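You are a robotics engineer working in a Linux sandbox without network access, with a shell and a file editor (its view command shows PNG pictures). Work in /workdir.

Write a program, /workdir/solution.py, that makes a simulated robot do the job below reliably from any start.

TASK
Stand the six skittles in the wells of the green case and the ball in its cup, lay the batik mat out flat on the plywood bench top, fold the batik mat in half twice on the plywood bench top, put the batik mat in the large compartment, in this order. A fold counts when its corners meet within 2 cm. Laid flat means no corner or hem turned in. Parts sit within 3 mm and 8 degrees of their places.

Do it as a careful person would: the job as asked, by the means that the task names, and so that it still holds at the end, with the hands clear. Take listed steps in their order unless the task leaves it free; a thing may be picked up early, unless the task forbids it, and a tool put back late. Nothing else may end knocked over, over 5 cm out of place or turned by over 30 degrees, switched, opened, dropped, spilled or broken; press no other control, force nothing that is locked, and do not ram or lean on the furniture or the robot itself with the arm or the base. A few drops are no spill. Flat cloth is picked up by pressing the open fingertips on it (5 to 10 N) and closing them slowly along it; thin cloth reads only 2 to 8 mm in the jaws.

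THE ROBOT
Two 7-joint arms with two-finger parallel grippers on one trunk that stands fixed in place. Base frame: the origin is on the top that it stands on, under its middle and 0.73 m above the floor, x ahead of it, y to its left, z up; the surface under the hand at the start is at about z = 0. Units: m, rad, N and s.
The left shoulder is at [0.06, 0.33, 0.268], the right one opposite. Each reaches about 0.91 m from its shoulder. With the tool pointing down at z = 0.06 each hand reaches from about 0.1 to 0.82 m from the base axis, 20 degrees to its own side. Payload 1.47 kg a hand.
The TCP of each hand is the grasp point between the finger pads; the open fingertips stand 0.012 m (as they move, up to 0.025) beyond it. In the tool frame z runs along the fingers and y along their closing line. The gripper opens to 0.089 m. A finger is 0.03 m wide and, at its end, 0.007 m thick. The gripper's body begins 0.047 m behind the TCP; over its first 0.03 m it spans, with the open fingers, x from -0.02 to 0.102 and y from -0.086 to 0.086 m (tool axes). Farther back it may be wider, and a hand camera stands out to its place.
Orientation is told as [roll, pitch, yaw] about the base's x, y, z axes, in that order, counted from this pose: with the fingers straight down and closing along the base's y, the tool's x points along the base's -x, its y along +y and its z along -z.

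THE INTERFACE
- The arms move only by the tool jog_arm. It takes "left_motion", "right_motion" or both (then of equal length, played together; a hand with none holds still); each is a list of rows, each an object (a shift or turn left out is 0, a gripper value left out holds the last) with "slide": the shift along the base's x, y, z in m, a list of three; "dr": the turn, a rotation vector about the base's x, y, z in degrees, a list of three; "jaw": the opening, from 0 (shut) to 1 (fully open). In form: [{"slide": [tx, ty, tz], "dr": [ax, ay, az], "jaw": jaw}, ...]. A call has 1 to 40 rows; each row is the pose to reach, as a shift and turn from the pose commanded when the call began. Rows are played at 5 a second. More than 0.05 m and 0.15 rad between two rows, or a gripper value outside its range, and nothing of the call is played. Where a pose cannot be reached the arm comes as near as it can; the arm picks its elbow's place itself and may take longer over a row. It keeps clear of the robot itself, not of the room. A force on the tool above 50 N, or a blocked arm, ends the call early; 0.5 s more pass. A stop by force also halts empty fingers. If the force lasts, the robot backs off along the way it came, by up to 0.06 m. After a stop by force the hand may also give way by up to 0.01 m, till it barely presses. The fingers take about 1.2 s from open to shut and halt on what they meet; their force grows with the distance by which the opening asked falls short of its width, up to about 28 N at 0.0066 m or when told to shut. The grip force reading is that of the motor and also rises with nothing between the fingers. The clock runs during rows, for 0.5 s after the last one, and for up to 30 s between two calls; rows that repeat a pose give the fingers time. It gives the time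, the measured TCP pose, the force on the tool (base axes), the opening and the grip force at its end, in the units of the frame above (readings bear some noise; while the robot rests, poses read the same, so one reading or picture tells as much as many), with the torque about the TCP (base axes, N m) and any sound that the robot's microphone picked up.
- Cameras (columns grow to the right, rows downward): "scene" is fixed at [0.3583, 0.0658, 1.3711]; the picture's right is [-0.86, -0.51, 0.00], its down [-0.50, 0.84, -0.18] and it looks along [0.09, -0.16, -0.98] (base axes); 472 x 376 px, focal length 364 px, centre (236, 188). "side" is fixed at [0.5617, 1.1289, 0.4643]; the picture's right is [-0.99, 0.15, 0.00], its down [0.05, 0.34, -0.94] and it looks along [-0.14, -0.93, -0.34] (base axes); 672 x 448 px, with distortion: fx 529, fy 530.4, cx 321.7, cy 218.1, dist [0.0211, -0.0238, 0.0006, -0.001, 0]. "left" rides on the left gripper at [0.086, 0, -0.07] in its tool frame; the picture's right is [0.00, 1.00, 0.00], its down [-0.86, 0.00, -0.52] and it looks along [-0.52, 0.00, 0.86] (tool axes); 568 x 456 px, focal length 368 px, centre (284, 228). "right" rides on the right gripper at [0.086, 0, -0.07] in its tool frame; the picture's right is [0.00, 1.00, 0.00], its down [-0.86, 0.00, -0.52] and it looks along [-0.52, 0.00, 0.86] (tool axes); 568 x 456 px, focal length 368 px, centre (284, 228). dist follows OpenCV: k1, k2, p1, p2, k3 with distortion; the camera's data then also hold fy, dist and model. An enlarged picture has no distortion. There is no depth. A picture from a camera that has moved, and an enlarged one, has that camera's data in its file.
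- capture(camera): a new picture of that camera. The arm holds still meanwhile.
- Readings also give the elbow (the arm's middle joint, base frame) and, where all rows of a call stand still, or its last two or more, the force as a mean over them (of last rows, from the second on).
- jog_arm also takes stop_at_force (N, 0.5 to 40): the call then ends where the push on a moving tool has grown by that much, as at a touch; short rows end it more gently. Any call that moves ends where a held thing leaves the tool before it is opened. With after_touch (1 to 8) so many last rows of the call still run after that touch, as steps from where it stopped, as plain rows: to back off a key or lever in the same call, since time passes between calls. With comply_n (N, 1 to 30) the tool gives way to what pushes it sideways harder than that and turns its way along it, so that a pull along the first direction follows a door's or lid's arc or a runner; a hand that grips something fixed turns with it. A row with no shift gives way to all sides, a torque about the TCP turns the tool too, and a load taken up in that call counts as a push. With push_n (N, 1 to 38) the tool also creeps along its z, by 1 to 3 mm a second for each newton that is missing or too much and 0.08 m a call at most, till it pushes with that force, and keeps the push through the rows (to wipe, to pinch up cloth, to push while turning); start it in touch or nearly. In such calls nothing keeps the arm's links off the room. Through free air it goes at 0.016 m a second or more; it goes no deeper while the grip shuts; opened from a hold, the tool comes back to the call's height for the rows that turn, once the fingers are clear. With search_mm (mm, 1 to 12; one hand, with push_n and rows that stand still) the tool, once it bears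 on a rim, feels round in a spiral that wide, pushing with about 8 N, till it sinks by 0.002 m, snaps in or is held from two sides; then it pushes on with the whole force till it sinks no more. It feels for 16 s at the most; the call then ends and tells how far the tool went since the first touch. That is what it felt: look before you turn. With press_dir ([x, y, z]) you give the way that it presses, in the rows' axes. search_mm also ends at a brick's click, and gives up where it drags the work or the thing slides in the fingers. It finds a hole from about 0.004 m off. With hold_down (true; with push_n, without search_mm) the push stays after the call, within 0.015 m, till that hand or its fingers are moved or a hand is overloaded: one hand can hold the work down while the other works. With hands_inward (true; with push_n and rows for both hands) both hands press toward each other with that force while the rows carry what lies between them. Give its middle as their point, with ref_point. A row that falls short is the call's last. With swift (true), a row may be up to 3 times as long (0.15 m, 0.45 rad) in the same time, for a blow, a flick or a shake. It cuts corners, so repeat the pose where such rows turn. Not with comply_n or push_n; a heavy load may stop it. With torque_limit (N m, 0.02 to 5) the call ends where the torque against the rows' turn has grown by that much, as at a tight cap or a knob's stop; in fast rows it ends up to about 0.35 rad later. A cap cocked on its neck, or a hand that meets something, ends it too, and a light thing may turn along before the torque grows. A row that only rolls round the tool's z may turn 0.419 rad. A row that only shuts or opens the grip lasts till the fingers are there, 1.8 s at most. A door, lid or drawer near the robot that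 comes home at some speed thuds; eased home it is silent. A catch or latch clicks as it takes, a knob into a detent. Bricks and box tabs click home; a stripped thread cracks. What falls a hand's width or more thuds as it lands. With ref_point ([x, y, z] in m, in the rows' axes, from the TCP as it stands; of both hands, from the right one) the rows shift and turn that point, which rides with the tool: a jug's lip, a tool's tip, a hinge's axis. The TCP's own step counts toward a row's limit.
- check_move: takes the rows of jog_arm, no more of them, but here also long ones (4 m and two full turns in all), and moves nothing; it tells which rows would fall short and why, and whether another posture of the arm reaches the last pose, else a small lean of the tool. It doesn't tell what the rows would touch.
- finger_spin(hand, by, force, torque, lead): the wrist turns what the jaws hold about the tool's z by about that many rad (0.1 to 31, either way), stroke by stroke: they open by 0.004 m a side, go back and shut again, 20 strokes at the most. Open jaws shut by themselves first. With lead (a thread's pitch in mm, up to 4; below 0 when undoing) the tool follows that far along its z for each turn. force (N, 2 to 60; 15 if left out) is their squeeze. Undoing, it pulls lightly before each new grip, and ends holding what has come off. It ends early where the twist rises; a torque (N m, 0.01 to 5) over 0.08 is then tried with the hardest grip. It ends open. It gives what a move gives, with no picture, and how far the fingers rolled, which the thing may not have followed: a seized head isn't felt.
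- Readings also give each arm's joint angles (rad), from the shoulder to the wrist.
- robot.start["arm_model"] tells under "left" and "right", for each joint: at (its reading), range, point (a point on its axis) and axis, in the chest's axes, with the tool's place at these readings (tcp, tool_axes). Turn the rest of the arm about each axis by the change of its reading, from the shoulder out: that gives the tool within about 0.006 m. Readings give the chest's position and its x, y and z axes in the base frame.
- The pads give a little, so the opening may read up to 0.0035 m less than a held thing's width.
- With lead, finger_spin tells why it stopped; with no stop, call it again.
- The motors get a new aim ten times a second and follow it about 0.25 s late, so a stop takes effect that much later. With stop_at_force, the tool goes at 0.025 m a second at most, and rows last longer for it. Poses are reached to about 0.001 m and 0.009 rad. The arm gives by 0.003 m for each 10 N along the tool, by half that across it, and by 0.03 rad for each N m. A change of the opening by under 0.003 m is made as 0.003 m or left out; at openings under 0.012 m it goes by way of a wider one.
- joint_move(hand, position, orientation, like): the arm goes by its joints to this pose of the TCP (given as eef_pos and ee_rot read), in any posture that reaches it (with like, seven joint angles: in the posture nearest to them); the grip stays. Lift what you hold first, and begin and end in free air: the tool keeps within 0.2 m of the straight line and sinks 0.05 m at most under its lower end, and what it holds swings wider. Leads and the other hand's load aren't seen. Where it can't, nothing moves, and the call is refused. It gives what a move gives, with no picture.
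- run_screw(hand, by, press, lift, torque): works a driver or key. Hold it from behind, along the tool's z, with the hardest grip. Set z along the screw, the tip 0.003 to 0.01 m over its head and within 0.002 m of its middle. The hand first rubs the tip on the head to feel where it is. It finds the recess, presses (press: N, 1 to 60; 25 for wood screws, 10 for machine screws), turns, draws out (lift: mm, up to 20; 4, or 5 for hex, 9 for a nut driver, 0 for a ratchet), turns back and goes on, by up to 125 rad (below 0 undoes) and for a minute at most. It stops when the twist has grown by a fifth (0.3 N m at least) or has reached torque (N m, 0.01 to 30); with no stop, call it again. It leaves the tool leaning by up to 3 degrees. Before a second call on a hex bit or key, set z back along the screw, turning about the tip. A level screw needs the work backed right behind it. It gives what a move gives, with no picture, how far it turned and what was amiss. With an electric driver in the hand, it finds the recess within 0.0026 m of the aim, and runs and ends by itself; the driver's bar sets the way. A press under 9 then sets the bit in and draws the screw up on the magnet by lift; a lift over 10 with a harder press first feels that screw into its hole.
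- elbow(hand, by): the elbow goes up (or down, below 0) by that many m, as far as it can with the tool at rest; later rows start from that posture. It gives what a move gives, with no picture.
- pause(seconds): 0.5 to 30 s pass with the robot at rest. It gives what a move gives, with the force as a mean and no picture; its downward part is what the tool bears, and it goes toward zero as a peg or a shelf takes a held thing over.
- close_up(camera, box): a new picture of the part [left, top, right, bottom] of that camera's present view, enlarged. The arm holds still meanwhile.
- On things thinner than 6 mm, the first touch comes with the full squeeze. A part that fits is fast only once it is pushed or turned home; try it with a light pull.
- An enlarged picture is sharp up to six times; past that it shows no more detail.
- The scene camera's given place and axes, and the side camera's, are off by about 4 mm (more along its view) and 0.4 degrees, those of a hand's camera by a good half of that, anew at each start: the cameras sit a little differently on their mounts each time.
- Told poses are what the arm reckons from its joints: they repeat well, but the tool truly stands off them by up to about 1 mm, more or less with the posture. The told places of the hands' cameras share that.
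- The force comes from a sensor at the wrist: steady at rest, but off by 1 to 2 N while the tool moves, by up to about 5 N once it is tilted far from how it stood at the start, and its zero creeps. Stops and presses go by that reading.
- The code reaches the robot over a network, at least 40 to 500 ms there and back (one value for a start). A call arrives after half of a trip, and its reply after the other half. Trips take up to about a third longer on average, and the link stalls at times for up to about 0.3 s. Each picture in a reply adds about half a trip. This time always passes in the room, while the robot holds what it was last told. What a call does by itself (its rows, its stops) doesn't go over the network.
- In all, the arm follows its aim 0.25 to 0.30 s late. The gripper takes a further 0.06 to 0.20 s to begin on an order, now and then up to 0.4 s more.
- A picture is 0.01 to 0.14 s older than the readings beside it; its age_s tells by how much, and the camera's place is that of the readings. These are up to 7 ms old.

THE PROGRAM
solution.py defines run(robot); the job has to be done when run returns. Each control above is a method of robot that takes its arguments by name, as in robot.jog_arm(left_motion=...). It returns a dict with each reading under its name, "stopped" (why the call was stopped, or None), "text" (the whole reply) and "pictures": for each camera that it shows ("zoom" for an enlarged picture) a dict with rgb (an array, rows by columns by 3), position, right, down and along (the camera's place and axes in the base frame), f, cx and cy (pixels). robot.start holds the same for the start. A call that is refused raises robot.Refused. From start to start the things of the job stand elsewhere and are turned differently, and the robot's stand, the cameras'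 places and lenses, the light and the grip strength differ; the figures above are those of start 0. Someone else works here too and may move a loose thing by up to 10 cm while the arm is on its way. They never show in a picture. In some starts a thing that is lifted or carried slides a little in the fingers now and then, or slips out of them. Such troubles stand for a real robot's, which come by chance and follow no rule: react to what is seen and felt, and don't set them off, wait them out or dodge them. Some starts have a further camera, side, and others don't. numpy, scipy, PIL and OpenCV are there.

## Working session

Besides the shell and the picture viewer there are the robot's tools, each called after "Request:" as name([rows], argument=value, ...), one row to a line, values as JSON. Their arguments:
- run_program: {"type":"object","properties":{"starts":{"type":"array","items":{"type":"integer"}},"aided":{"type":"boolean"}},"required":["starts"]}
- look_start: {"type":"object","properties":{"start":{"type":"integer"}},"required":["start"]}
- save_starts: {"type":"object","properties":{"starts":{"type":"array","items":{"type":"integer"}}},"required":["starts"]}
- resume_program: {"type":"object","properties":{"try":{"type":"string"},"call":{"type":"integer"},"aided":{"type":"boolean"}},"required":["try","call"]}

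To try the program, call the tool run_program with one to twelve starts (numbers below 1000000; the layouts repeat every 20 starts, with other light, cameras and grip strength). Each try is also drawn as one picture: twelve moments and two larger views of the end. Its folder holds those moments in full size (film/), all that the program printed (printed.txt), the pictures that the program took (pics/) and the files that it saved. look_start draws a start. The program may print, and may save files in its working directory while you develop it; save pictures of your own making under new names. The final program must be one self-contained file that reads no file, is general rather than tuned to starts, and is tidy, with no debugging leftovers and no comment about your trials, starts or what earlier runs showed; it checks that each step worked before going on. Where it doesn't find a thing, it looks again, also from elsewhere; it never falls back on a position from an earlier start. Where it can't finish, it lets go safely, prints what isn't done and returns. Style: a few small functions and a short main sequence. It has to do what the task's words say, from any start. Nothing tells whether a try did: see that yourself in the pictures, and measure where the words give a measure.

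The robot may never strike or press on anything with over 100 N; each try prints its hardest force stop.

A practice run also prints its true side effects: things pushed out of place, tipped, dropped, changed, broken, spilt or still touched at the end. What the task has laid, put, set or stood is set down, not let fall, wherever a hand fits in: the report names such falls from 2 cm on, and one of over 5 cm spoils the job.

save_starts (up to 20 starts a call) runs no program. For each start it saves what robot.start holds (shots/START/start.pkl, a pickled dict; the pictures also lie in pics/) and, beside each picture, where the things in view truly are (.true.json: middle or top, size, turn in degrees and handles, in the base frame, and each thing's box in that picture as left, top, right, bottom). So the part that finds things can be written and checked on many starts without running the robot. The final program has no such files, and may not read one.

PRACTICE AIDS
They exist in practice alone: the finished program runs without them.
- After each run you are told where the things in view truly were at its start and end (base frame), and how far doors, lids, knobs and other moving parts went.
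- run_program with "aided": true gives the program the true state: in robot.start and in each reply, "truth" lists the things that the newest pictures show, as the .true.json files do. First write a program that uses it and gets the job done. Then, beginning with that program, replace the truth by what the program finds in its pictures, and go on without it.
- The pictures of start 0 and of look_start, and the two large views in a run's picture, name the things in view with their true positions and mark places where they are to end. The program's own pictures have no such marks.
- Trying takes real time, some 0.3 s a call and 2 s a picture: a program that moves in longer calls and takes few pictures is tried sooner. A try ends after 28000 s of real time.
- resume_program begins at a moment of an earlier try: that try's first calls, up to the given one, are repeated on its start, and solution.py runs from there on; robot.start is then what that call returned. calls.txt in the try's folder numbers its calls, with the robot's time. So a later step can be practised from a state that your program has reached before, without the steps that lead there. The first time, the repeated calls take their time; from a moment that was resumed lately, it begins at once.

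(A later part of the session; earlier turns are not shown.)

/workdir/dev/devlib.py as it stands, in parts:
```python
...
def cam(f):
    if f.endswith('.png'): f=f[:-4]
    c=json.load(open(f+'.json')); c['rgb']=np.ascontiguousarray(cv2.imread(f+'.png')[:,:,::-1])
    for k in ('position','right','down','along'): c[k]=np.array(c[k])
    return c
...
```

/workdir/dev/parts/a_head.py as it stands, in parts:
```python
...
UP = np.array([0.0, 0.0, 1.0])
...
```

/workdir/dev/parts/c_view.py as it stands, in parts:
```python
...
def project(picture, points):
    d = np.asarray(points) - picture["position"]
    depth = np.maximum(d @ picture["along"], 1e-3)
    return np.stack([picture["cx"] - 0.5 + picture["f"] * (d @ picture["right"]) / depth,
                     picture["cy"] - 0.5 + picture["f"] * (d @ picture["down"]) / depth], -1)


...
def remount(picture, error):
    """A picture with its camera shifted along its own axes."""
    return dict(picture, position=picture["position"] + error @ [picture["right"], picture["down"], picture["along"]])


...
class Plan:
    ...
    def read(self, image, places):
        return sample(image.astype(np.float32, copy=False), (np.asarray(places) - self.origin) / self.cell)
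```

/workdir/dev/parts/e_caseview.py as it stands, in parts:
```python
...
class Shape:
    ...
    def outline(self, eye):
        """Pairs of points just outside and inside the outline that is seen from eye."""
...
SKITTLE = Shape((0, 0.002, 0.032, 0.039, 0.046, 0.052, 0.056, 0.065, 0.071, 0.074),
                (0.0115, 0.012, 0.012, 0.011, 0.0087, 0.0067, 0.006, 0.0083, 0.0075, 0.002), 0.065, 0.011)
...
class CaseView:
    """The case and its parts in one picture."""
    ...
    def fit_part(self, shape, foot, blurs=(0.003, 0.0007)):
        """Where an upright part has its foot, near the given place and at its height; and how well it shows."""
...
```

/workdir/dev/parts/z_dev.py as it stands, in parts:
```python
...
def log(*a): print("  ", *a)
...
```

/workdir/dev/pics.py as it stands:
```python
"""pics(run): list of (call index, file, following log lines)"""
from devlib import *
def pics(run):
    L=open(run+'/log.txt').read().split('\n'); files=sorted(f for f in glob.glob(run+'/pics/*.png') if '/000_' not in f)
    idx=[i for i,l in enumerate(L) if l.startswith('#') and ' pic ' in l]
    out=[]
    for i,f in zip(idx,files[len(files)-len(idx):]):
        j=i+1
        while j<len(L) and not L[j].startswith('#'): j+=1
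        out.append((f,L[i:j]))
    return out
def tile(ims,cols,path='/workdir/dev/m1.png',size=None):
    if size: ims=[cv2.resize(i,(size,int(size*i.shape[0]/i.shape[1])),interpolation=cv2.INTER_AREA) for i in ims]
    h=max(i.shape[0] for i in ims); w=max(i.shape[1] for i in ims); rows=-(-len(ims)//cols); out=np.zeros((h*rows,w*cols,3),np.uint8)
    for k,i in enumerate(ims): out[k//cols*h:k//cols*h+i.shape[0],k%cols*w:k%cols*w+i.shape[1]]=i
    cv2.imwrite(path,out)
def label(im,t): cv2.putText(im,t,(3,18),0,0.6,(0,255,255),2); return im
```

Request:
run_program(starts=[4,5,6,8,9,10,13,14,15,16,17,18], aided=true)

```text
start 4: the program ran to its end; ended at 236 s after 135 calls; force stops 0; side effects: none; picture: runs/020_start4/film.png
truly, at the start (base frame, m): green game case middle [0.697, 0.163, 0.012], turned 106.0 degrees; red ball middle [0.619, 0.25, 0.02], turned 106.0 degrees; wooden skittle middle [0.717, 0.075, 0.041], turned 106.0 degrees; wooden skittle middle [0.694, 0.139, 0.041], turned 106.0 degrees; wooden skittle middle [0.679, 0.206, 0.041], turned 106.0 degrees; wooden skittle middle [0.63, 0.055, 0.041], turned 106.0 degrees; wooden skittle middle [0.615, 0.122, 0.041], turned 106.0 degrees; wooden skittle middle [0.591, 0.186, 0.041], turned 106.0 degrees; batik mat middle [0.346, 0.2, 0.026], its own corners [[0.374, 0.107, 0.001], [0.243, 0.173, 0.016], [0.29, 0.169, 0.051], [0.44, 0.221, 0.001]], 21% lying open; plywood bench top top [0.546, -0.058, 0.0], turned -180.0 degrees; large compartment top [0.65, 0.15, 0.004], turned 106.0 degrees; teal t-shirt middle [0.895, -0.201, 0.032], its own corners (two of the hem, then the upper outer ends) [[0.891, -0.122, 0.001], [0.899, -0.194, 0.001], [0.797, -0.25,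 0.001], [0.972, -0.146, 0.001]], the middle of its top edge [0.873, -0.284, 0.005], 20% lying open
truly, at the end (base frame, m): green game case middle [0.697, 0.163, 0.012], turned 106.0 degrees; red ball middle [0.78, 0.299, 0.024], turned 95.0 degrees; wooden skittle middle [0.844, 0.098, 0.041], turned 107.0 degrees; wooden skittle middle [0.793, 0.119, 0.041], turned 106.0 degrees; wooden skittle middle [0.774, 0.185, 0.041], turned 106.0 degrees; wooden skittle middle [0.755, 0.254, 0.041], turned 106.0 degrees; wooden skittle middle [0.805, 0.231, 0.041], turned 106.0 degrees; wooden skittle middle [0.824, 0.164, 0.041], turned 107.0 degrees; batik mat middle [0.346, 0.2, 0.026], its own corners [[0.374, 0.107, 0.001], [0.243, 0.173, 0.016], [0.29, 0.169, 0.051], [0.44, 0.221, 0.001]], 21% lying open; plywood bench top top [0.546, -0.058, 0.0], turned -180.0 degrees; large compartment top [0.65, 0.15, 0.004], turned 106.0 degrees
['done'] t=235.1

start 5: the program ran to its end; ended at 182 s after 125 calls; force stops 0; side effects: none; picture: runs/020_start5/film.png
truly, at the start (base frame, m): green game case middle [0.713, 0.185, 0.012], turned -62.0 degrees; red ball middle [0.806, 0.115, 0.02], turned -62.0 degrees; wooden skittle middle [0.675, 0.267, 0.041], turned -62.0 degrees; wooden skittle middle [0.712, 0.209, 0.041], turned -62.0 degrees; wooden skittle middle [0.739, 0.147, 0.041], turned -62.0 degrees; wooden skittle middle [0.757, 0.304, 0.041], turned -62.0 degrees; wooden skittle middle [0.785, 0.242, 0.041], turned -62.0 degrees; wooden skittle middle [0.821, 0.184, 0.041], turned -62.0 degrees; batik mat middle [0.378, 0.125, 0.019], its own corners [[0.401, 0.021, 0.001], [0.266, 0.122, 0.002], [0.347, 0.109, 0.033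], [0.472, 0.089, 0.001]], 27% lying open; plywood bench top top [0.546, -0.058, 0.0], turned -180.0 degrees; large compartment top [0.756, 0.208, 0.004], turned -62.0 degrees
truly, at the end (base frame, m): green game case middle [0.713, 0.185, 0.012], turned -62.0 degrees; red ball middle [0.806, 0.115, 0.02], turned -62.0 degrees; wooden skittle middle [0.557, 0.221, 0.041], turned -62.0 degrees; wooden skittle middle [0.611, 0.21, 0.041], turned -62.0 degrees; wooden skittle middle [0.643, 0.147, 0.041], turned -62.0 degrees; wooden skittle middle [0.676, 0.086, 0.041], turned -62.0 degrees; wooden skittle middle [0.621, 0.097, 0.041], turned -62.0 degrees; wooden skittle middle [0.589, 0.159, 0.041], turned -62.0 degrees; batik mat middle [0.378, 0.125, 0.019], its own corners [[0.401, 0.021, 0.001], [0.266, 0.122, 0.002], [0.347, 0.109, 0.033], [0.472, 0.089, 0.001]], 27% lying open; plywood bench top top [0.546, -0.058, 0.0], turned -180.0 degrees; large compartment top [0.756, 0.208, 0.004], turned -62.0 degrees
['a part is missing', 'a part is missing', 'a part is missing'] t=182.2

start 6: the program ran to its end; ended at 264 s after 135 calls; force stops 0; side effects: none; picture: runs/020_start6/film.png
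truly, at the start (base frame, m): green game case middle [0.662, 0.142, 0.012], turned 123.0 degrees; red ball middle [0.563, 0.203, 0.02], turned 123.0 degrees; wooden skittle middle [0.707, 0.064, 0.041], turned 123.0 degrees; wooden skittle middle [0.666, 0.118, 0.041], turned 123.0 degrees; wooden skittle middle [0.633, 0.178, 0.041], turned 123.0 degrees; wooden skittle middle [0.628, 0.019, 0.041], turned 123.0 degrees; wooden skittle middle [0.596, 0.079, 0.041], turned 123.0 degrees; wooden skittle middle [0.555, 0.134, 0.041], turned 123.0 degrees; batik mat middle [0.382, 0.223, 0.024], its own corners [[0.395, 0.164, 0.001], [0.288, 0.248, 0.009], [0.334, 0.202, 0.045], [0.497, 0.197, 0.003]], 24% lying open; plywood bench top top [0.546, -0.058, 0.0], turned -180.0 degrees; large compartment top [0.621, 0.116, 0.004], turned 123.0 degrees
truly, at the end (base frame, m): green game case middle [0.662, 0.142, 0.012], turned 123.0 degrees; red ball middle [0.703, 0.296, 0.024], turned -65.0 degrees; wooden skittle middle [0.822, 0.12, 0.041], turned 122.0 degrees; wooden skittle middle [0.768, 0.127, 0.041], turned 122.0 degrees; wooden skittle middle [0.73, 0.185, 0.041], turned 123.0 degrees; wooden skittle middle [0.692, 0.244, 0.041], turned 123.0 degrees; wooden skittle middle [0.746, 0.237, 0.041], turned 123.0 degrees; wooden skittle middle [0.784, 0.179, 0.041], turned 123.0 degrees; batik mat middle [0.382, 0.223, 0.024], its own corners [[0.395, 0.164, 0.001], [0.288, 0.248, 0.009], [0.334, 0.202, 0.045], [0.497, 0.197, 0.003]], 24% lying open; plywood bench top top [0.546, -0.058, 0.0], turned -180.0 degrees; large compartment top [0.621, 0.116, 0.004], turned 123.0 degrees
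['done'] t=262.8

start 8: the program ran to its end; ended at 225 s after 135 calls; force stops 0; side effects: none; picture: runs/020_start8/film.png
truly, at the start (base frame, m): green game case middle [0.733, 0.167, 0.012], turned 45.0 degrees; red ball middle [0.772, 0.277, 0.02], turned 45.0 degrees; wooden skittle middle [0.665, 0.108, 0.041], turned 45.0 degrees; wooden skittle middle [0.71, 0.159, 0.041], turned 45.0 degrees; wooden skittle middle [0.762, 0.203, 0.041], turned 45.0 degrees; wooden skittle middle [0.606, 0.175, 0.041], turned 45.0 degrees; wooden skittle middle [0.658, 0.219, 0.041], turned 45.0 degrees; wooden skittle middle [0.702, 0.271, 0.041], turned 45.0 degrees; batik mat middle [0.406, 0.116, 0.022], its own corners [[0.473, 0.056, 0.001], [0.313, 0.05, 0.022], [0.36, 0.042, 0.047], [0.457, 0.191, 0.001]], 21% lying open; plywood bench top top [0.546, -0.058, 0.0], turned -180.0 degrees; large compartment top [0.699, 0.202, 0.004], turned 45.0 degrees
truly, at the end (base frame, m): green game case middle [0.733, 0.167, 0.012], turned 45.0 degrees; red ball middle [0.892, 0.159, 0.024], turned 17.0 degrees; wooden skittle middle [0.745, 0.007, 0.041], turned 45.0 degrees; wooden skittle middle [0.739, 0.062, 0.041], turned 45.0 degrees; wooden skittle middle [0.79, 0.11, 0.041], turned 45.0 degrees; wooden skittle middle [0.839, 0.159, 0.041], turned 45.0 degrees; wooden skittle middle [0.844, 0.105, 0.041], turned 45.0 degrees; wooden skittle middle [0.794, 0.057, 0.041], turned 45.0 degrees; batik mat middle [0.406, 0.116, 0.022], its own corners [[0.473, 0.056, 0.001], [0.313, 0.05, 0.022], [0.36, 0.042, 0.047], [0.457, 0.191, 0.001]], 21% lying open; plywood bench top top [0.546, -0.058, 0.0], turned -180.0 degrees; large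 compartment top [0.699, 0.202, 0.004], turned 45.0 degrees
['done'] t=223.7

start 9: the program ran to its end; ended at 203 s after 135 calls; force stops 0; side effects: none; picture: runs/020_start9/film.png
truly, at the start (base frame, m): green game case middle [0.706, 0.209, 0.012], turned -177.0 degrees; red ball middle [0.605, 0.153, 0.02], turned -177.0 degrees; wooden skittle middle [0.797, 0.209, 0.041], turned -177.0 degrees; wooden skittle middle [0.729, 0.2, 0.041], turned -177.0 degrees; wooden skittle middle [0.661, 0.201, 0.041], turned -177.0 degrees; wooden skittle middle [0.797, 0.119, 0.041], turned -177.0 degrees; wooden skittle middle [0.729, 0.12, 0.041], turned -177.0 degrees; wooden skittle middle [0.661, 0.111, 0.041], turned -177.0 degrees; batik mat middle [0.361, 0.127, 0.021], its own corners [[0.419, 0.076, 0.002], [0.281, 0.091, 0.003], [0.323, 0.128, 0.052], [0.474, 0.17, 0.001]], 22% lying open; plywood bench top top [0.546, -0.058, 0.0], turned -180.0 degrees; large compartment top [0.709, 0.161, 0.004], turned -177.0 degrees
truly, at the end (base frame, m): green game case middle [0.707, 0.209, 0.012], turned -177.0 degrees; red ball middle [0.593, 0.321, 0.024], turned -168.0 degrees; wooden skittle middle [0.803, 0.337, 0.041], turned -176.0 degrees; wooden skittle middle [0.771, 0.293, 0.041], turned -177.0 degrees; wooden skittle middle [0.703, 0.289, 0.041], turned -177.0 degrees; wooden skittle middle [0.633, 0.285, 0.041], turned -177.0 degrees; wooden skittle middle [0.665, 0.328, 0.041], turned -177.0 degrees; wooden skittle middle [0.735, 0.332, 0.041], turned -176.0 degrees; batik mat middle [0.361, 0.127, 0.021], its own corners [[0.419, 0.076, 0.002], [0.281, 0.091, 0.003], [0.323, 0.128, 0.052], [0.474, 0.17,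 0.001]], 22% lying open; plywood bench top top [0.546, -0.058, 0.0], turned -180.0 degrees; large compartment top [0.709, 0.161, 0.004], turned -177.0 degrees
['done'] t=202.3

start 10: the program ran to its end; ended at 192 s after 135 calls; force stops 0; side effects: none; picture: runs/020_start10/film.png
truly, at the start (base frame, m): green game case middle [0.667, 0.127, 0.012], turned 172.0 degrees; red ball middle [0.556, 0.092, 0.02], turned 172.0 degrees; wooden skittle middle [0.755, 0.11, 0.041], turned 172.0 degrees; wooden skittle middle [0.687, 0.114, 0.041], turned 172.0 degrees; wooden skittle middle [0.621, 0.129, 0.041], turned 172.0 degrees; wooden skittle middle [0.738, 0.022, 0.041], turned 172.0 degrees; wooden skittle middle [0.672, 0.036, 0.041], turned 172.0 degrees; wooden skittle middle [0.604, 0.04, 0.041], turned 172.0 degrees; batik mat middle [0.438, 0.165, 0.021], its own corners [[0.494, 0.091, 0.001], [0.332, 0.145, 0.001], [0.384, 0.111, 0.019], [0.538, 0.197, 0.001]], 22% lying open; plywood bench top top [0.546, -0.058, 0.0], turned -180.0 degrees; large compartment top [0.66, 0.079, 0.004], turned 172.0 degrees
truly, at the end (base frame, m): green game case middle [0.667, 0.127, 0.012], turned 172.0 degrees; red ball middle [0.577, 0.259, 0.024], turned -178.0 degrees; wooden skittle middle [0.787, 0.234, 0.041], turned 172.0 degrees; wooden skittle middle [0.747, 0.198, 0.041], turned 180.0 degrees; wooden skittle middle [0.679, 0.206, 0.041], turned -179.0 degrees; wooden skittle middle [0.609, 0.216, 0.041], turned 172.0 degrees; wooden skittle middle [0.649, 0.252, 0.041], turned 173.0 degrees; wooden skittle middle [0.719, 0.243, 0.041], turned 173.0 degrees; batik mat middle [0.438, 0.165, 0.021], its own corners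 [[0.494, 0.091, 0.001], [0.332, 0.145, 0.001], [0.384, 0.111, 0.019], [0.538, 0.197, 0.001]], 22% lying open; plywood bench top top [0.546, -0.058, 0.0], turned -180.0 degrees; large compartment top [0.66, 0.079, 0.004], turned 172.0 degrees
['done'] t=191.2

start 13: the program ran to its end; ended at 201 s after 135 calls; force stops 0; side effects: none; picture: runs/020_start13/film.png
truly, at the start (base frame, m): green game case middle [0.62, 0.161, 0.012], turned 134.0 degrees; red ball middle [0.511, 0.201, 0.02], turned 134.0 degrees; wooden skittle middle [0.68, 0.093, 0.041], turned 134.0 degrees; wooden skittle middle [0.628, 0.138, 0.041], turned 134.0 degrees; wooden skittle middle [0.584, 0.19, 0.041], turned 134.0 degrees; wooden skittle middle [0.612, 0.034, 0.041], turned 134.0 degrees; wooden skittle middle [0.568, 0.086, 0.041], turned 134.0 degrees; wooden skittle middle [0.516, 0.131, 0.041], turned 134.0 degrees; batik mat middle [0.291, 0.184, 0.025], its own corners [[0.359, 0.123, 0.001], [0.198, 0.16, 0.002], [0.248, 0.12, 0.007], [0.355, 0.248, 0.001]], 21% lying open; plywood bench top top [0.496, -0.058, 0.0], turned -180.0 degrees; large compartment top [0.585, 0.127, 0.004], turned 134.0 degrees
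truly, at the end (base frame, m): green game case middle [0.62, 0.161, 0.012], turned 134.0 degrees; red ball middle [0.629, 0.32, 0.024], turned 130.0 degrees; wooden skittle middle [0.781, 0.172, 0.041], turned 125.0 degrees; wooden skittle middle [0.727, 0.168, 0.041], turned 124.0 degrees; wooden skittle middle [0.678, 0.218, 0.041], turned 135.0 degrees; wooden skittle middle [0.629, 0.267, 0.041], turned 135.0 degrees; wooden skittle middle [0.684, 0.272, 0.041], turned 134.0 degrees; wooden skittle middle [0.732, 0.222, 0.041], turned 134.0 degrees; batik mat middle [0.291, 0.184, 0.025], its own corners [[0.359, 0.123, 0.001], [0.198, 0.16, 0.002], [0.248, 0.12, 0.007], [0.355, 0.248, 0.001]], 21% lying open; plywood bench top top [0.496, -0.058, 0.0], turned -180.0 degrees; large compartment top [0.585, 0.127, 0.004], turned 134.0 degrees
['done'] t=201.1

start 14: the program ran to its end; ended at 252 s after 135 calls; force stops 0; side effects: none; picture: runs/020_start14/film.png
truly, at the start (base frame, m): green game case middle [0.658, 0.127, 0.012], turned 77.0 degrees; red ball middle [0.633, 0.241, 0.02], turned 77.0 degrees; wooden skittle middle [0.632, 0.041, 0.041], turned 77.0 degrees; wooden skittle middle [0.643, 0.108, 0.041], turned 77.0 degrees; wooden skittle middle [0.664, 0.173, 0.041], turned 77.0 degrees; wooden skittle middle [0.546, 0.066, 0.041], turned 77.0 degrees; wooden skittle middle [0.566, 0.131, 0.041], turned 77.0 degrees; wooden skittle middle [0.577, 0.199, 0.041], turned 77.0 degrees; batik mat middle [0.33, 0.1, 0.02], its own corners [[0.382, 0.012, 0.001], [0.222, 0.072, 0.007], [0.205, 0.085, 0.027], [0.413, 0.149, 0.001]], 29% lying open; plywood bench top top [0.546, -0.058, 0.0], turned -180.0 degrees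; large compartment top [0.611, 0.138, 0.004], turned 77.0 degrees
truly, at the end (base frame, m): green game case middle [0.658, 0.127, 0.012], turned 77.0 degrees; red ball middle [0.797, 0.204, 0.024], turned 82.0 degrees; wooden skittle middle [0.753, -0.003, 0.041], turned 77.0 degrees; wooden skittle middle [0.72, 0.041, 0.041], turned 77.0 degrees; wooden skittle middle [0.737, 0.109, 0.041], turned 77.0 degrees; wooden skittle middle [0.753, 0.177, 0.041], turned 77.0 degrees; wooden skittle middle [0.785, 0.135, 0.041], turned 77.0 degrees; wooden skittle middle [0.77, 0.066, 0.041], turned 77.0 degrees; batik mat middle [0.33, 0.1, 0.02], its own corners [[0.382, 0.012, 0.001], [0.222, 0.072, 0.007], [0.205, 0.085, 0.027], [0.413, 0.149, 0.001]], 29% lying open; plywood bench top top [0.546, -0.058, 0.0], turned -180.0 degrees; large compartment top [0.611, 0.138, 0.004], turned 77.0 degrees
['done'] t=250.9

start 15: the program ran to its end; ended at 243 s after 165 calls; force stops 0; side effects: none; picture: runs/020_start15/film.png
truly, at the start (base frame, m): green game case middle [0.739, 0.152, 0.012], turned 3.0 degrees; red ball middle [0.842, 0.207, 0.02], turned 3.0 degrees; wooden skittle middle [0.649, 0.153, 0.041], turned 3.0 degrees; wooden skittle middle [0.717, 0.161, 0.041], turned 3.0 degrees; wooden skittle middle [0.785, 0.159, 0.041], turned 3.0 degrees; wooden skittle middle [0.65, 0.243, 0.041], turned 3.0 degrees; wooden skittle middle [0.718, 0.241, 0.041], turned 3.0 degrees; wooden skittle middle [0.786, 0.249, 0.041], turned 3.0 degrees; batik mat middle [0.35, 0.105, 0.021], its own corners [[0.367, 0.006, 0.001], [0.238, 0.117, 0.002], [0.309, 0.102, 0.033], [0.445, 0.123, 0.001]], 23% lying open; plywood bench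 top top [0.546, -0.058, 0.0], turned -180.0 degrees; large compartment top [0.737, 0.201, 0.004], turned 3.0 degrees
truly, at the end (base frame, m): green game case middle [0.737, 0.137, 0.012], turned 4.0 degrees; red ball middle [0.838, 0.195, 0.02], turned 4.0 degrees; wooden skittle middle [0.643, 0.0, 0.042], turned 4.0 degrees; wooden skittle middle [0.673, 0.053, 0.041], turned 4.0 degrees; wooden skittle middle [0.542, 0.059, 0.012], turned 45.0 degrees; wooden skittle middle [0.606, 0.029, 0.035], turned 27.0 degrees; wooden skittle middle [0.591, 0.009, 0.023], turned -34.0 degrees; wooden skittle middle [0.662, 0.026, 0.016], turned 49.0 degrees; batik mat middle [0.35, 0.105, 0.021], its own corners [[0.367, 0.006, 0.001], [0.238, 0.117, 0.002], [0.309, 0.102, 0.033], [0.445, 0.123, 0.001]], 23% lying open; plywood bench top top [0.546, -0.058, 0.0], turned -180.0 degrees; large compartment top [0.733, 0.186, 0.004], turned 4.0 degrees
['a part would not go into its place', 'a part would not go into its place', 'a part is missing'] t=242.5

start 16: the program ran to its end; ended at 236 s after 135 calls; force stops 0; side effects: none; picture: runs/020_start16/film.png
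truly, at the start (base frame, m): green game case middle [0.733, 0.18, 0.012], turned 58.0 degrees; red ball middle [0.746, 0.295, 0.02], turned 58.0 degrees; wooden skittle middle [0.682, 0.106, 0.041], turned 58.0 degrees; wooden skittle middle [0.713, 0.166, 0.041], turned 58.0 degrees; wooden skittle middle [0.753, 0.222, 0.041], turned 58.0 degrees; wooden skittle middle [0.608, 0.157, 0.041], turned 58.0 degrees; wooden skittle middle [0.648, 0.213, 0.041], turned 58.0 degrees; wooden skittle middle [0.679, 0.273, 0.041], turned 58.0 degrees; batik mat middle [0.419, 0.215, 0.023], its own corners [[0.465, 0.133, 0.001], [0.317, 0.208, 0.001], [0.363, 0.159, 0.018], [0.489, 0.274, 0.001]], 21% lying open; plywood bench top top [0.546, -0.058, 0.0], turned -180.0 degrees; large compartment top [0.692, 0.205, 0.004], turned 58.0 degrees
truly, at the end (base frame, m): green game case middle [0.733, 0.18, 0.012], turned 58.0 degrees; red ball middle [0.89, 0.209, 0.024], turned -61.0 degrees; wooden skittle middle [0.782, 0.026, 0.041], turned 58.0 degrees; wooden skittle middle [0.765, 0.078, 0.041], turned 59.0 degrees; wooden skittle middle [0.802, 0.139, 0.041], turned 59.0 degrees; wooden skittle middle [0.838, 0.198, 0.041], turned 58.0 degrees; wooden skittle middle [0.856, 0.147, 0.041], turned 58.0 degrees; wooden skittle middle [0.818, 0.086, 0.041], turned 58.0 degrees; batik mat middle [0.419, 0.215, 0.023], its own corners [[0.465, 0.133, 0.001], [0.317, 0.208, 0.001], [0.363, 0.159, 0.018], [0.489, 0.274, 0.001]], 21% lying open; plywood bench top top [0.546, -0.058, 0.0], turned -180.0 degrees; large compartment top [0.692, 0.205, 0.004], turned 58.0 degrees
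['done'] t=234.8

start 17: the program ran to its end; ended at 219 s after 135 calls; force stops 0; side effects: none; picture: runs/020_start17/film.png
truly, at the start (base frame, m): green game case middle [0.738, 0.163, 0.012], turned 5.0 degrees; red ball middle [0.839, 0.221, 0.02], turned 5.0 degrees; wooden skittle middle [0.648, 0.16, 0.041], turned 5.0 degrees; wooden skittle middle [0.715, 0.171, 0.041], turned 5.0 degrees; wooden skittle middle [0.783, 0.171, 0.041], turned 5.0 degrees; wooden skittle middle [0.646, 0.251, 0.041], turned 5.0 degrees; wooden skittle middle [0.714, 0.251, 0.041], turned 5.0 degrees; wooden skittle middle [0.781, 0.262, 0.041], turned 5.0 degrees; batik mat middle [0.315, 0.153, 0.022], its own corners [[0.403, 0.094, 0.001], [0.245, 0.078, 0.02], [0.287, 0.129, 0.07], [0.408, 0.211, 0.014]], 26% lying open; plywood bench top top [0.546, -0.058, 0.0], turned -180.0 degrees; large compartment top [0.734, 0.211, 0.004], turned 5.0 degrees
truly, at the end (base frame, m): green game case middle [0.738, 0.163, 0.012], turned 5.0 degrees; red ball middle [0.854, 0.054, 0.024], turned 16.0 degrees; wooden skittle middle [0.644, 0.032, 0.041], turned 5.0 degrees; wooden skittle middle [0.675, 0.077, 0.041], turned 4.0 degrees; wooden skittle middle [0.745, 0.083, 0.041], turned 4.0 degrees; wooden skittle middle [0.814, 0.089, 0.041], turned 4.0 degrees; wooden skittle middle [0.783, 0.044, 0.041], turned 4.0 degrees; wooden skittle middle [0.714, 0.04, 0.041], turned 5.0 degrees; batik mat middle [0.315, 0.153, 0.022], its own corners [[0.403, 0.094, 0.001], [0.245, 0.078, 0.02], [0.287, 0.129, 0.07], [0.408, 0.211, 0.014]], 26% lying open; plywood bench top top [0.546, -0.058, 0.0], turned -180.0 degrees; large compartment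 top [0.734, 0.211, 0.004], turned 5.0 degrees
['done'] t=218.5

start 18: the program ran to its end; ended at 243 s after 135 calls; force stops 0; side effects: none; picture: runs/020_start18/film.png
truly, at the start (base frame, m): green game case middle [0.695, 0.176, 0.012], turned 118.0 degrees; red ball middle [0.602, 0.245, 0.02], turned 118.0 degrees; wooden skittle middle [0.733, 0.094, 0.041], turned 118.0 degrees; wooden skittle middle [0.696, 0.152, 0.041], turned 118.0 degrees; wooden skittle middle [0.669, 0.214, 0.041], turned 118.0 degrees; wooden skittle middle [0.651, 0.056, 0.041], turned 118.0 degrees; wooden skittle middle [0.624, 0.119, 0.041], turned 118.0 degrees; wooden skittle middle [0.587, 0.176, 0.041], turned 118.0 degrees; batik mat middle [0.365, 0.183, 0.025], its own corners [[0.421, 0.109, 0.001], [0.265, 0.171, 0.001], [0.332, 0.139, 0.013], [0.448, 0.226, 0.008]], 18% lying open; plywood bench top top [0.546, -0.058, 0.0], turned -180.0 degrees; large compartment top [0.652, 0.153, 0.004], turned 118.0 degrees
truly, at the end (base frame, m): green game case middle [0.695, 0.176, 0.012], turned 118.0 degrees; red ball middle [0.749, 0.326, 0.024], turned -80.0 degrees; wooden skittle middle [0.852, 0.142, 0.041], turned 118.0 degrees; wooden skittle middle [0.799, 0.153, 0.041], turned 118.0 degrees; wooden skittle middle [0.767, 0.214, 0.041], turned 118.0 degrees; wooden skittle middle [0.734, 0.275, 0.041], turned 118.0 degrees; wooden skittle middle [0.787, 0.265, 0.041], turned 118.0 degrees; wooden skittle middle [0.82, 0.203, 0.041], turned 118.0 degrees; batik mat middle [0.365, 0.183, 0.025], its own corners [[0.421, 0.109, 0.001], [0.265, 0.171, 0.001], [0.332, 0.139, 0.013], [0.448, 0.226, 0.008]], 18% lying open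; plywood bench top top [0.546, -0.058, 0.0], turned -180.0 degrees; large compartment top [0.652, 0.153, 0.004], turned 118.0 degrees
['done'] t=241.4
```

```bash
cd /workdir/runs; grep -v "^   skittle\|pic {" 020_start15/log.txt | cut -c1-190 | sed -n '18,75p'; grep survey 020_start5/log.txt | cut -c1-60,150-220| tail -4; grep -h "held" 020_start*/log.txt | awk '{gsub(/[\[\]]/,""); print $2,$3,"|",$6,$7,"|",$9,$11}' | sort -k8,8n | awk '{printf "%s; ", $0} END {print ""}' | cut -c1-3500
```

```text
#17 t29.4 joint L [0.645 0.155 0.188] r[  0   0 152] F[0.3, 0.1, -0.1] o88.8 c0.30 s0.0
#18 t31.3 jog_a L [0.646 0.154 0.131] r[  0   0 152] F[0.5, 0.4, 0.0] o70.1 c0.29 s0.0
   look 0.957621 (array([ 0.678, -0.831]), np.float64(-0.1355187237758822))
   pick [ 1.183 -0.202] 0.55398494 [0.647 0.154 0.004]
#20 t33.1 jog_a L [0.647 0.154 0.108] r[  0   0 152] F[0.0, 0.3, 0.1] o34.1 c0.28 s0.0
#21 t34.9 jog_a L [0.647 0.154 0.082] r[  0   0 152] F[0.6, 0.2, 0.0] o34.1 c0.27 s0.0
#22 t37.8 jog_a L [0.647 0.154 0.083] r[  0   0 152] F[0.4, 0.3, 0.1] o16.8 c0.27 s0.0
   in hand [ 0.46  -0.25  13.599]
#23 t40.2 jog_a L [0.638 0.025 0.114] r[  0   0 152] F[0.6, 0.0, -0.2] o16.8 c0.25 s0.0
#24 t41.1 jog_a L [0.637 0.025 0.106] r[  0   0 152] F[0.4, -0.1, -0.1] o16.8 c0.25 s0.0
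   look 0.91182977 (array([-0.383,  1.642]), np.float64(0.2617946670543021))
   held [ 1.947 -1.239  0.   ] tool [2.3  0.19 0.  ] 0.28 lean 0
   TRUE wooden skittle [0.639, 0.025, 0.064] tilt 0 [0.027, 0.101] [0.637 0.025 0.027]
#26 t42.5 jog_a L [0.638 0.027 0.101] r[  0   0 152] F[0.4, 0.1, 0.1] o16.8 c0.25 s0.0
#27 t45.3 jog_a L [0.638 0.026 0.083] r[  0   0 152] F[0.1, 0.5, 2.3] o16.8 c0.24 s0.0
   short by [ 0.144 -0.187  0.203]
#28 t46.8 jog_a L [0.638 0.026 0.081] r[  0   0 152] F[0.5, 0.0, -0.3] o29.3 c0.24 s0.0
#29 t48.0 jog_a L [0.637 0.026 0.12 ] r[  0   0 152] F[0.6, 0.1, -0.9] o29.3 c0.25 s0.0
#30 t49.1 jog_a L [0.637 0.027 0.19 ] r[  0   0 152] F[0.7, -0.2, -1.4] o29.3 c0.26 s0.0
#31 t52.0 joint L [0.379 0.48  0.48 ] r[   1   63 -179] F[3.2, -1.0, 1.1] o29.3 c0.04 s0.0
   survey [0.737 0.153] 2.8085469095134084 1.0255251 [[-0.1062, -0.1212], [-0.0863, 0.0962], [-0.0232, 0.011], [-0.0181, 0.0912], [0.0453, 0.0059], [0.0504, 0.0964]] [0.105 0.05 ]
   CASE [0.739, 0.152, 0.012] 3.0
#34 t56.8 joint L [0.714 0.163 0.19 ] r[  0   0 166] F[0.3, 0.1, 0.2] o29.3 c0.23 s-0.0
#35 t59.2 jog_a L [0.714 0.161 0.129] r[  0   0 166] F[0.2, -0.4, 0.7] o70.1 c0.23 s-0.0
   look 0.9308414 (array([ 0.48 , -0.887]), np.float64(-0.44034508574140674))
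   pick [ 0.557 -0.433] 0.6466638 [0.715 0.161 0.004]
#37 t61.0 jog_a L [0.715 0.162 0.108] r[  0   0 166] F[0.4, -0.2, -0.3] o34.1 c0.22 s-0.0
#38 t62.8 jog_a L [0.715 0.162 0.083] r[  0   0 166] F[0.5, 0.0, 0.4] o34.1 c0.22 s0.0
#39 t66.0 jog_a L [0.715 0.162 0.082] r[  0   0 166] F[0.4, 0.1, 0.3] o16.3 c0.22 s0.0
   in hand [ 0.102  0.141 13.301]
#40 t68.1 jog_a L [0.672 0.07  0.114] r[  0   0 166] F[0.8, 0.5, 0.0] o16.3 c0.23 s0.0
#41 t69.1 jog_a L [0.67  0.067 0.106] r[  0   0 165] F[-0.1, 0.0, 0.0] o16.3 c0.23 s0.0
   look 0.87978417 (array([0.211, 1.43 ]), np.float64(0.22584187351069637))
   held [2.513 0.325 0.   ] tool [ 2.354 -0.938  0.   ] 0.37 lean 0
   TRUE wooden skittle [0.673, 0.067, 0.064] tilt 0 [0.027, 0.101] [0.67  0.066 0.028]
#43 t70.5 jog_a L [0.672 0.07  0.1  ] r[  0   0 166] F[0.2, -0.3, 0.4] o16.3 c0.23 s0.0
#44 t73.2 jog_a L [0.672 0.07  0.083] r[  0   0 166] F[-0.7, -0.1, 3.0] o16.3 c0.23 s0.0
   short by [ 0.132 -0.085  0.298]
#45 t74.8 jog_a L [0.672 0.07  0.081] r[  0   0 166] F[0.1, -0.5, 0.2] o28.1 c0.23 s0.0
#46 t76.1 jog_a L [0.671 0.07  0.121] r[  0   0 166] F[-0.2, 0.0, 0.1] o28.1 c0.24 s0.0
#47 t77.3 jog_a L [0.671 0.07  0.189] r[  0   0 166] F[0.1, 0.5, -0.5] o28.1 c0.25 s0.0
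#48 t80.2 joint L [0.379 0.48  0.48 ] r[   0   63 -180] F[3.5, -1.5, 1.1] o28.1 c0.03 s-0.0
   survey [0.737 0.153] 2.812006223133123 1.0028573 [[-0.1062, -0.1211], [-0.0863, 0.0962], [-0.0181, 0.0913], [0.0453, 0.0059], [0.0505, 0.0964]] [0.105 0.05 ]
   CASE [0.739, 0.152, 0.012] 3.0
#51 t84.1 joint L [0.781 0.251 0.19 ] r[  0  12 174] F[0.8, 0.3, 0.7] o28.1 c0.23 s-0.0
#52 t85.5 jog_a L [0.781 0.253 0.128] r[  0   9 174] F[0.7, 0.2, 0.5] o69.6 c0.21 s-0.0
   look 0.9302506 (array([ 0.859, -1.892]), np.float64(0.08311866530589232))
   pick [ 0.585 -0.541] 0.6169805 [0.784 0.249 0.004]
#54 t87.3 jog_a L [0.782 0.248 0.109] r[  0   9 174] F[0.9, 0.3, 0.4] o33.6 c0.20 s-0.0
#55 t89.1 jog_a L [0.782 0.25  0.082] r[  0   9 174] F[0.7, -0.1, 0.6] o33.6 c0.19 s-0.0
#56 t92.2 jog_a L [0.782 0.249 0.081] r[  0   9 174] F[0.8, 0.1, 0.6] o16.3 c0.19 s-0.0
   in hand [ 0.159 -0.159 12.479]
#57 t95.3 jog_a L [0.672 0.072 0.114] r[ -1   9 174] F[0.5, 5.7, 3.9] o16.3 c0.27 s-0.0
#58 t96.3 jog_a L [0.669 0.065 0.104] r[  1   9 174] F[1.1, 2.1, 1.7] o16.3 c0.26 s-0.0
   look 0.92343855 (array([-1.034, -5.389]), np.float64(0.6890311649601487))
   held [7.487 1.393 0.   ] tool [ 7.203 -2.193  1.141] 0.13 lean 9
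   TRUE wooden skittle [0.675, 0.053, 0.042] tilt 16 [0.003, 0.082] [0.671 0.064 0.027]
   TRUE wooden skittle [0.669, 0.07, 0.063] tilt 17 [0.023, 0.104] [0.671 0.064 0.027]
   survey [0.714 0.186] -62.365254531496895 0.96294016 [[0.088], [-0.0855, 0.0962]] [0.105 0.049]
   survey [0.714 0.186] -62.39004468203815 0.94952947 [[0.03]] [0.105 0.049]
   survey [0.714 0.186] -62.38984054124174 0.95009345 [[0.03]] [0.105 0.049]
   survey [0.714 0.186] -62.39672765674641 0.94981956 [[0.03]] [0.105 0.049]
-0.132 -0.235 | -0.1 0.25 | 0.54 0; -0.664 -0.468 | -0.708 0.398 | 0.59 0; -1.272 0.167 | -1.046 0.744 | 0.63 0; -6.459 -9.483 | -1.087 11.423 | 0.11 0; 0.233 0.164 | 0.187 -0.214 | 0.39 0; 0.534 -0.545 | 0.602 0.468 | 0.49 0; 0.705 -0.103 | 0.71 0.057 | 0.43 0; 0.708 0.032 | 0.708 -0.029 | 0.44 0; 1.137 -0.622 | -1.139 0.618 | 0.64 0; 1.194 1.286 | 0.556 1.665 | 0.6 0; 1.453 -0.167 | 1.457 -0.119 | 0.39 0; 1.528 -8.901 | 5.659 7.038 | 0.13 0; 1.664 -0.098 | 1.664 -0.088 | 0.41 0; 1.684 0.262 | 1.636 -0.478 | 0.4 0; 1.73 -0.091 | 1.563 -0.747 | 0.34 0; 1.81 -0.047 | 1.772 -0.375 | 0.37 0; 1.834 -0.404 | 1.876 0.071 | 0.39 0; 1.881 -0.955 | 2.081 0.344 | 0.38 0; 1.947 -1.239 | 2.3 0.19 | 0.28 0; 13.694 -13.527 | 18.519 5.249 | 0.14 0; 2.01 0.156 | 1.931 -0.579 | 0.44 0; 2.046 0.12 | 1.991 -0.483 | 0.38 0; 2.156 -1.802 | 2.724 0.688 | 0.32 0; 2.191 -1.107 | 2.455 -0.005 | 0.25 0; 2.39 -0.212 | 2.399 0.02 | 0.41 0; 2.498 -0.268 | 2.506 0.184 | 0.33 0; 2.513 0.325 | 2.354 -0.938 | 0.37 0; 2.522 -0.661 | 2.535 -0.609 | 0.3 0; 2.655 0.24 | 2.622 -0.482 | 0.37 0; 2.753 0.745 | 2.667 -1.01 | 0.31 0; 2.819 0.058 | 2.774 -0.502 | 0.39 0; 4.053 -2.1 | 4.563 -0.114 | 0.17 0; 4.553 -1.69 | 4.804 -0.714 | 0.18 0; 4.7 -2.827 | 5.481 0.188 | 0.19 0; 4.855 -1.836 | 5.139 -0.732 | 0.18 0; 5.044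 -2.343 | 5.547 -0.402 | 0.16 0; -0.587 -0.692 | -0.549 0.722 | 0.4 3; 0.742 -0.239 | 0.775 0.074 | 0.4 3; 0.917 0.042 | 0.858 -0.325 | 0.42 3; 0.936 0.308 | 0.86 -0.479 | 0.38 3; 2.313 -0.706 | 2.413 0.087 | 0.35 3; -1.349 0.302 | -0.69 1.189 | 0.63 6; 0.09 -0.42 | 0.249 0.349 | 0.33 6; 1.992 0.478 | 1.878 -0.794 | 0.38 6; 0.801 -0.94 | 0.96 0.761 | 0.4 9; 0.873 0.335 | 0.682 -0.63 | 0.38 9; 1.259 -0.079 | 1.216 -0.273 | 0.36 9; 1.751 0.364 | 1.69 -0.522 | 0.34 9; 1.785 -0.376 | 1.795 0.163 | 0.33 9; 2.023 -0.164 | 2.005 -0.018 | 0.35 9; 2.691 -0.708 | 2.745 0.117 | 0.36 9; 2.775 0.086 | 2.716 -0.385 | 0.13 9; 3.118 -0.237 | 3.084 -0.171 | 0.35 9; 4.8 -0.862 | 4.806 0.339 | 0.23 9; 7.487 1.393 | 7.203 -2.193 | 0.13 9; 0.522 -0.979 | -0.802 0.753 | 0.62 12; 1.612 -0.208 | 1.519 -0.479 | 0.41 12; 1.638 0.088 | 1.55 -0.423 | 0.4 12; 1.672 -0.625 | 1.728 0.257 | 0.34 12; 1.755 -0.074 | 1.711 -0.16 | 0.36 12; 2.031 -0.529 | 2.045 -0.188 | 0.4 12; 2.506 -0.453 | 2.482 -0.218 | 0.39 12; 3.255 -0.043 | 3.148 -0.484 | 0.41 12; 4.068 -2.765 | 4.513 1.706 | 0.16 12; 4.792 -1.968 | 5.012 0.759 | 0.15 12; 5.087 0.627 | 4.683 -1.831 | 0.14 12; 5.213 -1.36 | 5.27 0.067 | 0.15 12; 8.886 -4.865 | 9.581 2.586 | 0.23 12; 1.382 -0.354 | 1.378 0.022 | 0.34 15; 1.409 -0.394 | 1.393 -0.241 | 0.33 15; 1.524 -0.449 | 1.535 -0.004 | 0.37 15; 1.549 0.082 | 1.416 -0.506 | 0.4 15; 2.02 0.268 | 1.737 -0.957 | 0.35 15; 2.305 -0.705 | 2.328 0.035 | 0.36 15; 2.523 -0.14 | 2.393 -0.5 | 0.42 15; 1.874 -0.182 | 1.783 -0.169 | 0.3 18; 2.052 -0.828 | 2.1 -0.142 | 0.31 18; 2.333 -0.305 | 2.236 -0.083 | 0.29 18; 0.503 -0.022 | 0.466 -0.063 | 0.35 21; 0.914 0.093 | 0.77 -0.404 | 0.26 21; 1.077 -0.199 | 1.019 -0.095 | 0.27 21; 1.787 -0.967 | 1.883 0.243 | 0.23 21; 1.924 -0.774 | 1.936 -0.035 | 0.36 21; 2.707 -1.115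 | 2.692 0.511 | 0.29 21; 0.96 -0.147 | 0.885 -0.059 | 0.27 24; 1.217 -0.554 | 1.214 0.154 | 0.3 24; 1.663 -1.027 | 1.733 0.472 | 0.16 24; 1.463 -0.587 | 1.389 0.233 | 0.13 27; 1.887 -0.582 | 1.755 0.14 | 0.22 27; 0.127 -0.127 | 0.136 0.088 | 0.13 30; 1.601 -0.349 | 1.415 -0.126 | 0.14 30; 0.924 0.688 | -0.416 -0.979 | 0.55 33; -0.403 0.652 | 0.059 -0.699 | 0.62 36; -0.634 0.835 | -0.351 -0.844 
```

```bash
cd /workdir/dev; cat > t.py <<'E'
from pics import *
import re
ims=[]
def nums(l): return [float(x) for x in re.findall(r'-?\d+\.?\d*(?:e-?\d+)?',l)]
for n,ks in ((15,(0,1)),(17,(1,4)),(8,(4,5))):
    run=f'/workdir/runs/020_start{n}'; L=open(run+'/log.txt').read(); err=np.array(nums(re.search(r'calibrated.*',L)[0])[3:6])/1000
    held=[(f,ls) for f,ls in pics(run) if any('held' in l for l in ls) and not any('ball' in l for l in ls)]
    for k in ks:
        f,ls=held[k]; foot=np.array(nums([l for l in ls if 'TRUE' in l][0])[-3:]); c=remount(cam(f),err); v=CaseView(c)
        seen,s=v.fit_part(SKITTLE,foot,(0.0015,0.0007)); o,i=SKITTLE.outline(c['position']-seen); m=3
        q0=project(c,foot+0.02*UP).astype(int); box=np.array([q0[0]-65,q0[1]-65])
        im=cv2.resize(np.ascontiguousarray(c['rgb'][box[1]:box[1]+130,box[0]:box[0]+130,::-1]),None,fx=m,fy=m,interpolation=cv2.INTER_CUBIC)
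        for p,col in ((seen,(255,0,255)),):
            for q in project(c,(o+i)/2+p): cv2.circle(im,tuple(((q+.5-box)*m-.5).round().astype(int).tolist()),1,col,-1)
        ims.append(label(im,str(n)+' %.2f'%s)); print(ls[2][:90])
for n,k in ((15,2),(5,6)):
    f=sorted(glob.glob(f'/workdir/runs/020_start{n}/pics/*_zoom.png'))[k]; ims.append(cam(f)['rgb'][:,40:430,::-1].copy())
tile(ims,4)
E
python3 t.py
```

```text
   held [ 1.947 -1.239  0.   ] tool [2.3  0.19 0.  ] 0.28 lean 0
   held [2.513 0.325 0.   ] tool [ 2.354 -0.938  0.   ] 0.37 lean 0
   held [ 1.81  -0.047  0.   ] tool [ 1.772 -0.375  0.   ] 0.37 lean 0
   held [ 1.787 -0.967  0.   ] tool [1.883 0.243 0.723] 0.23 lean 21
   held [ 0.127 -0.127  0.   ] tool [0.136 0.088 0.079] 0.13 lean 30
   held [ 0.96  -0.147  0.   ] tool [ 0.885 -0.059  0.394] 0.27 lean 24
```

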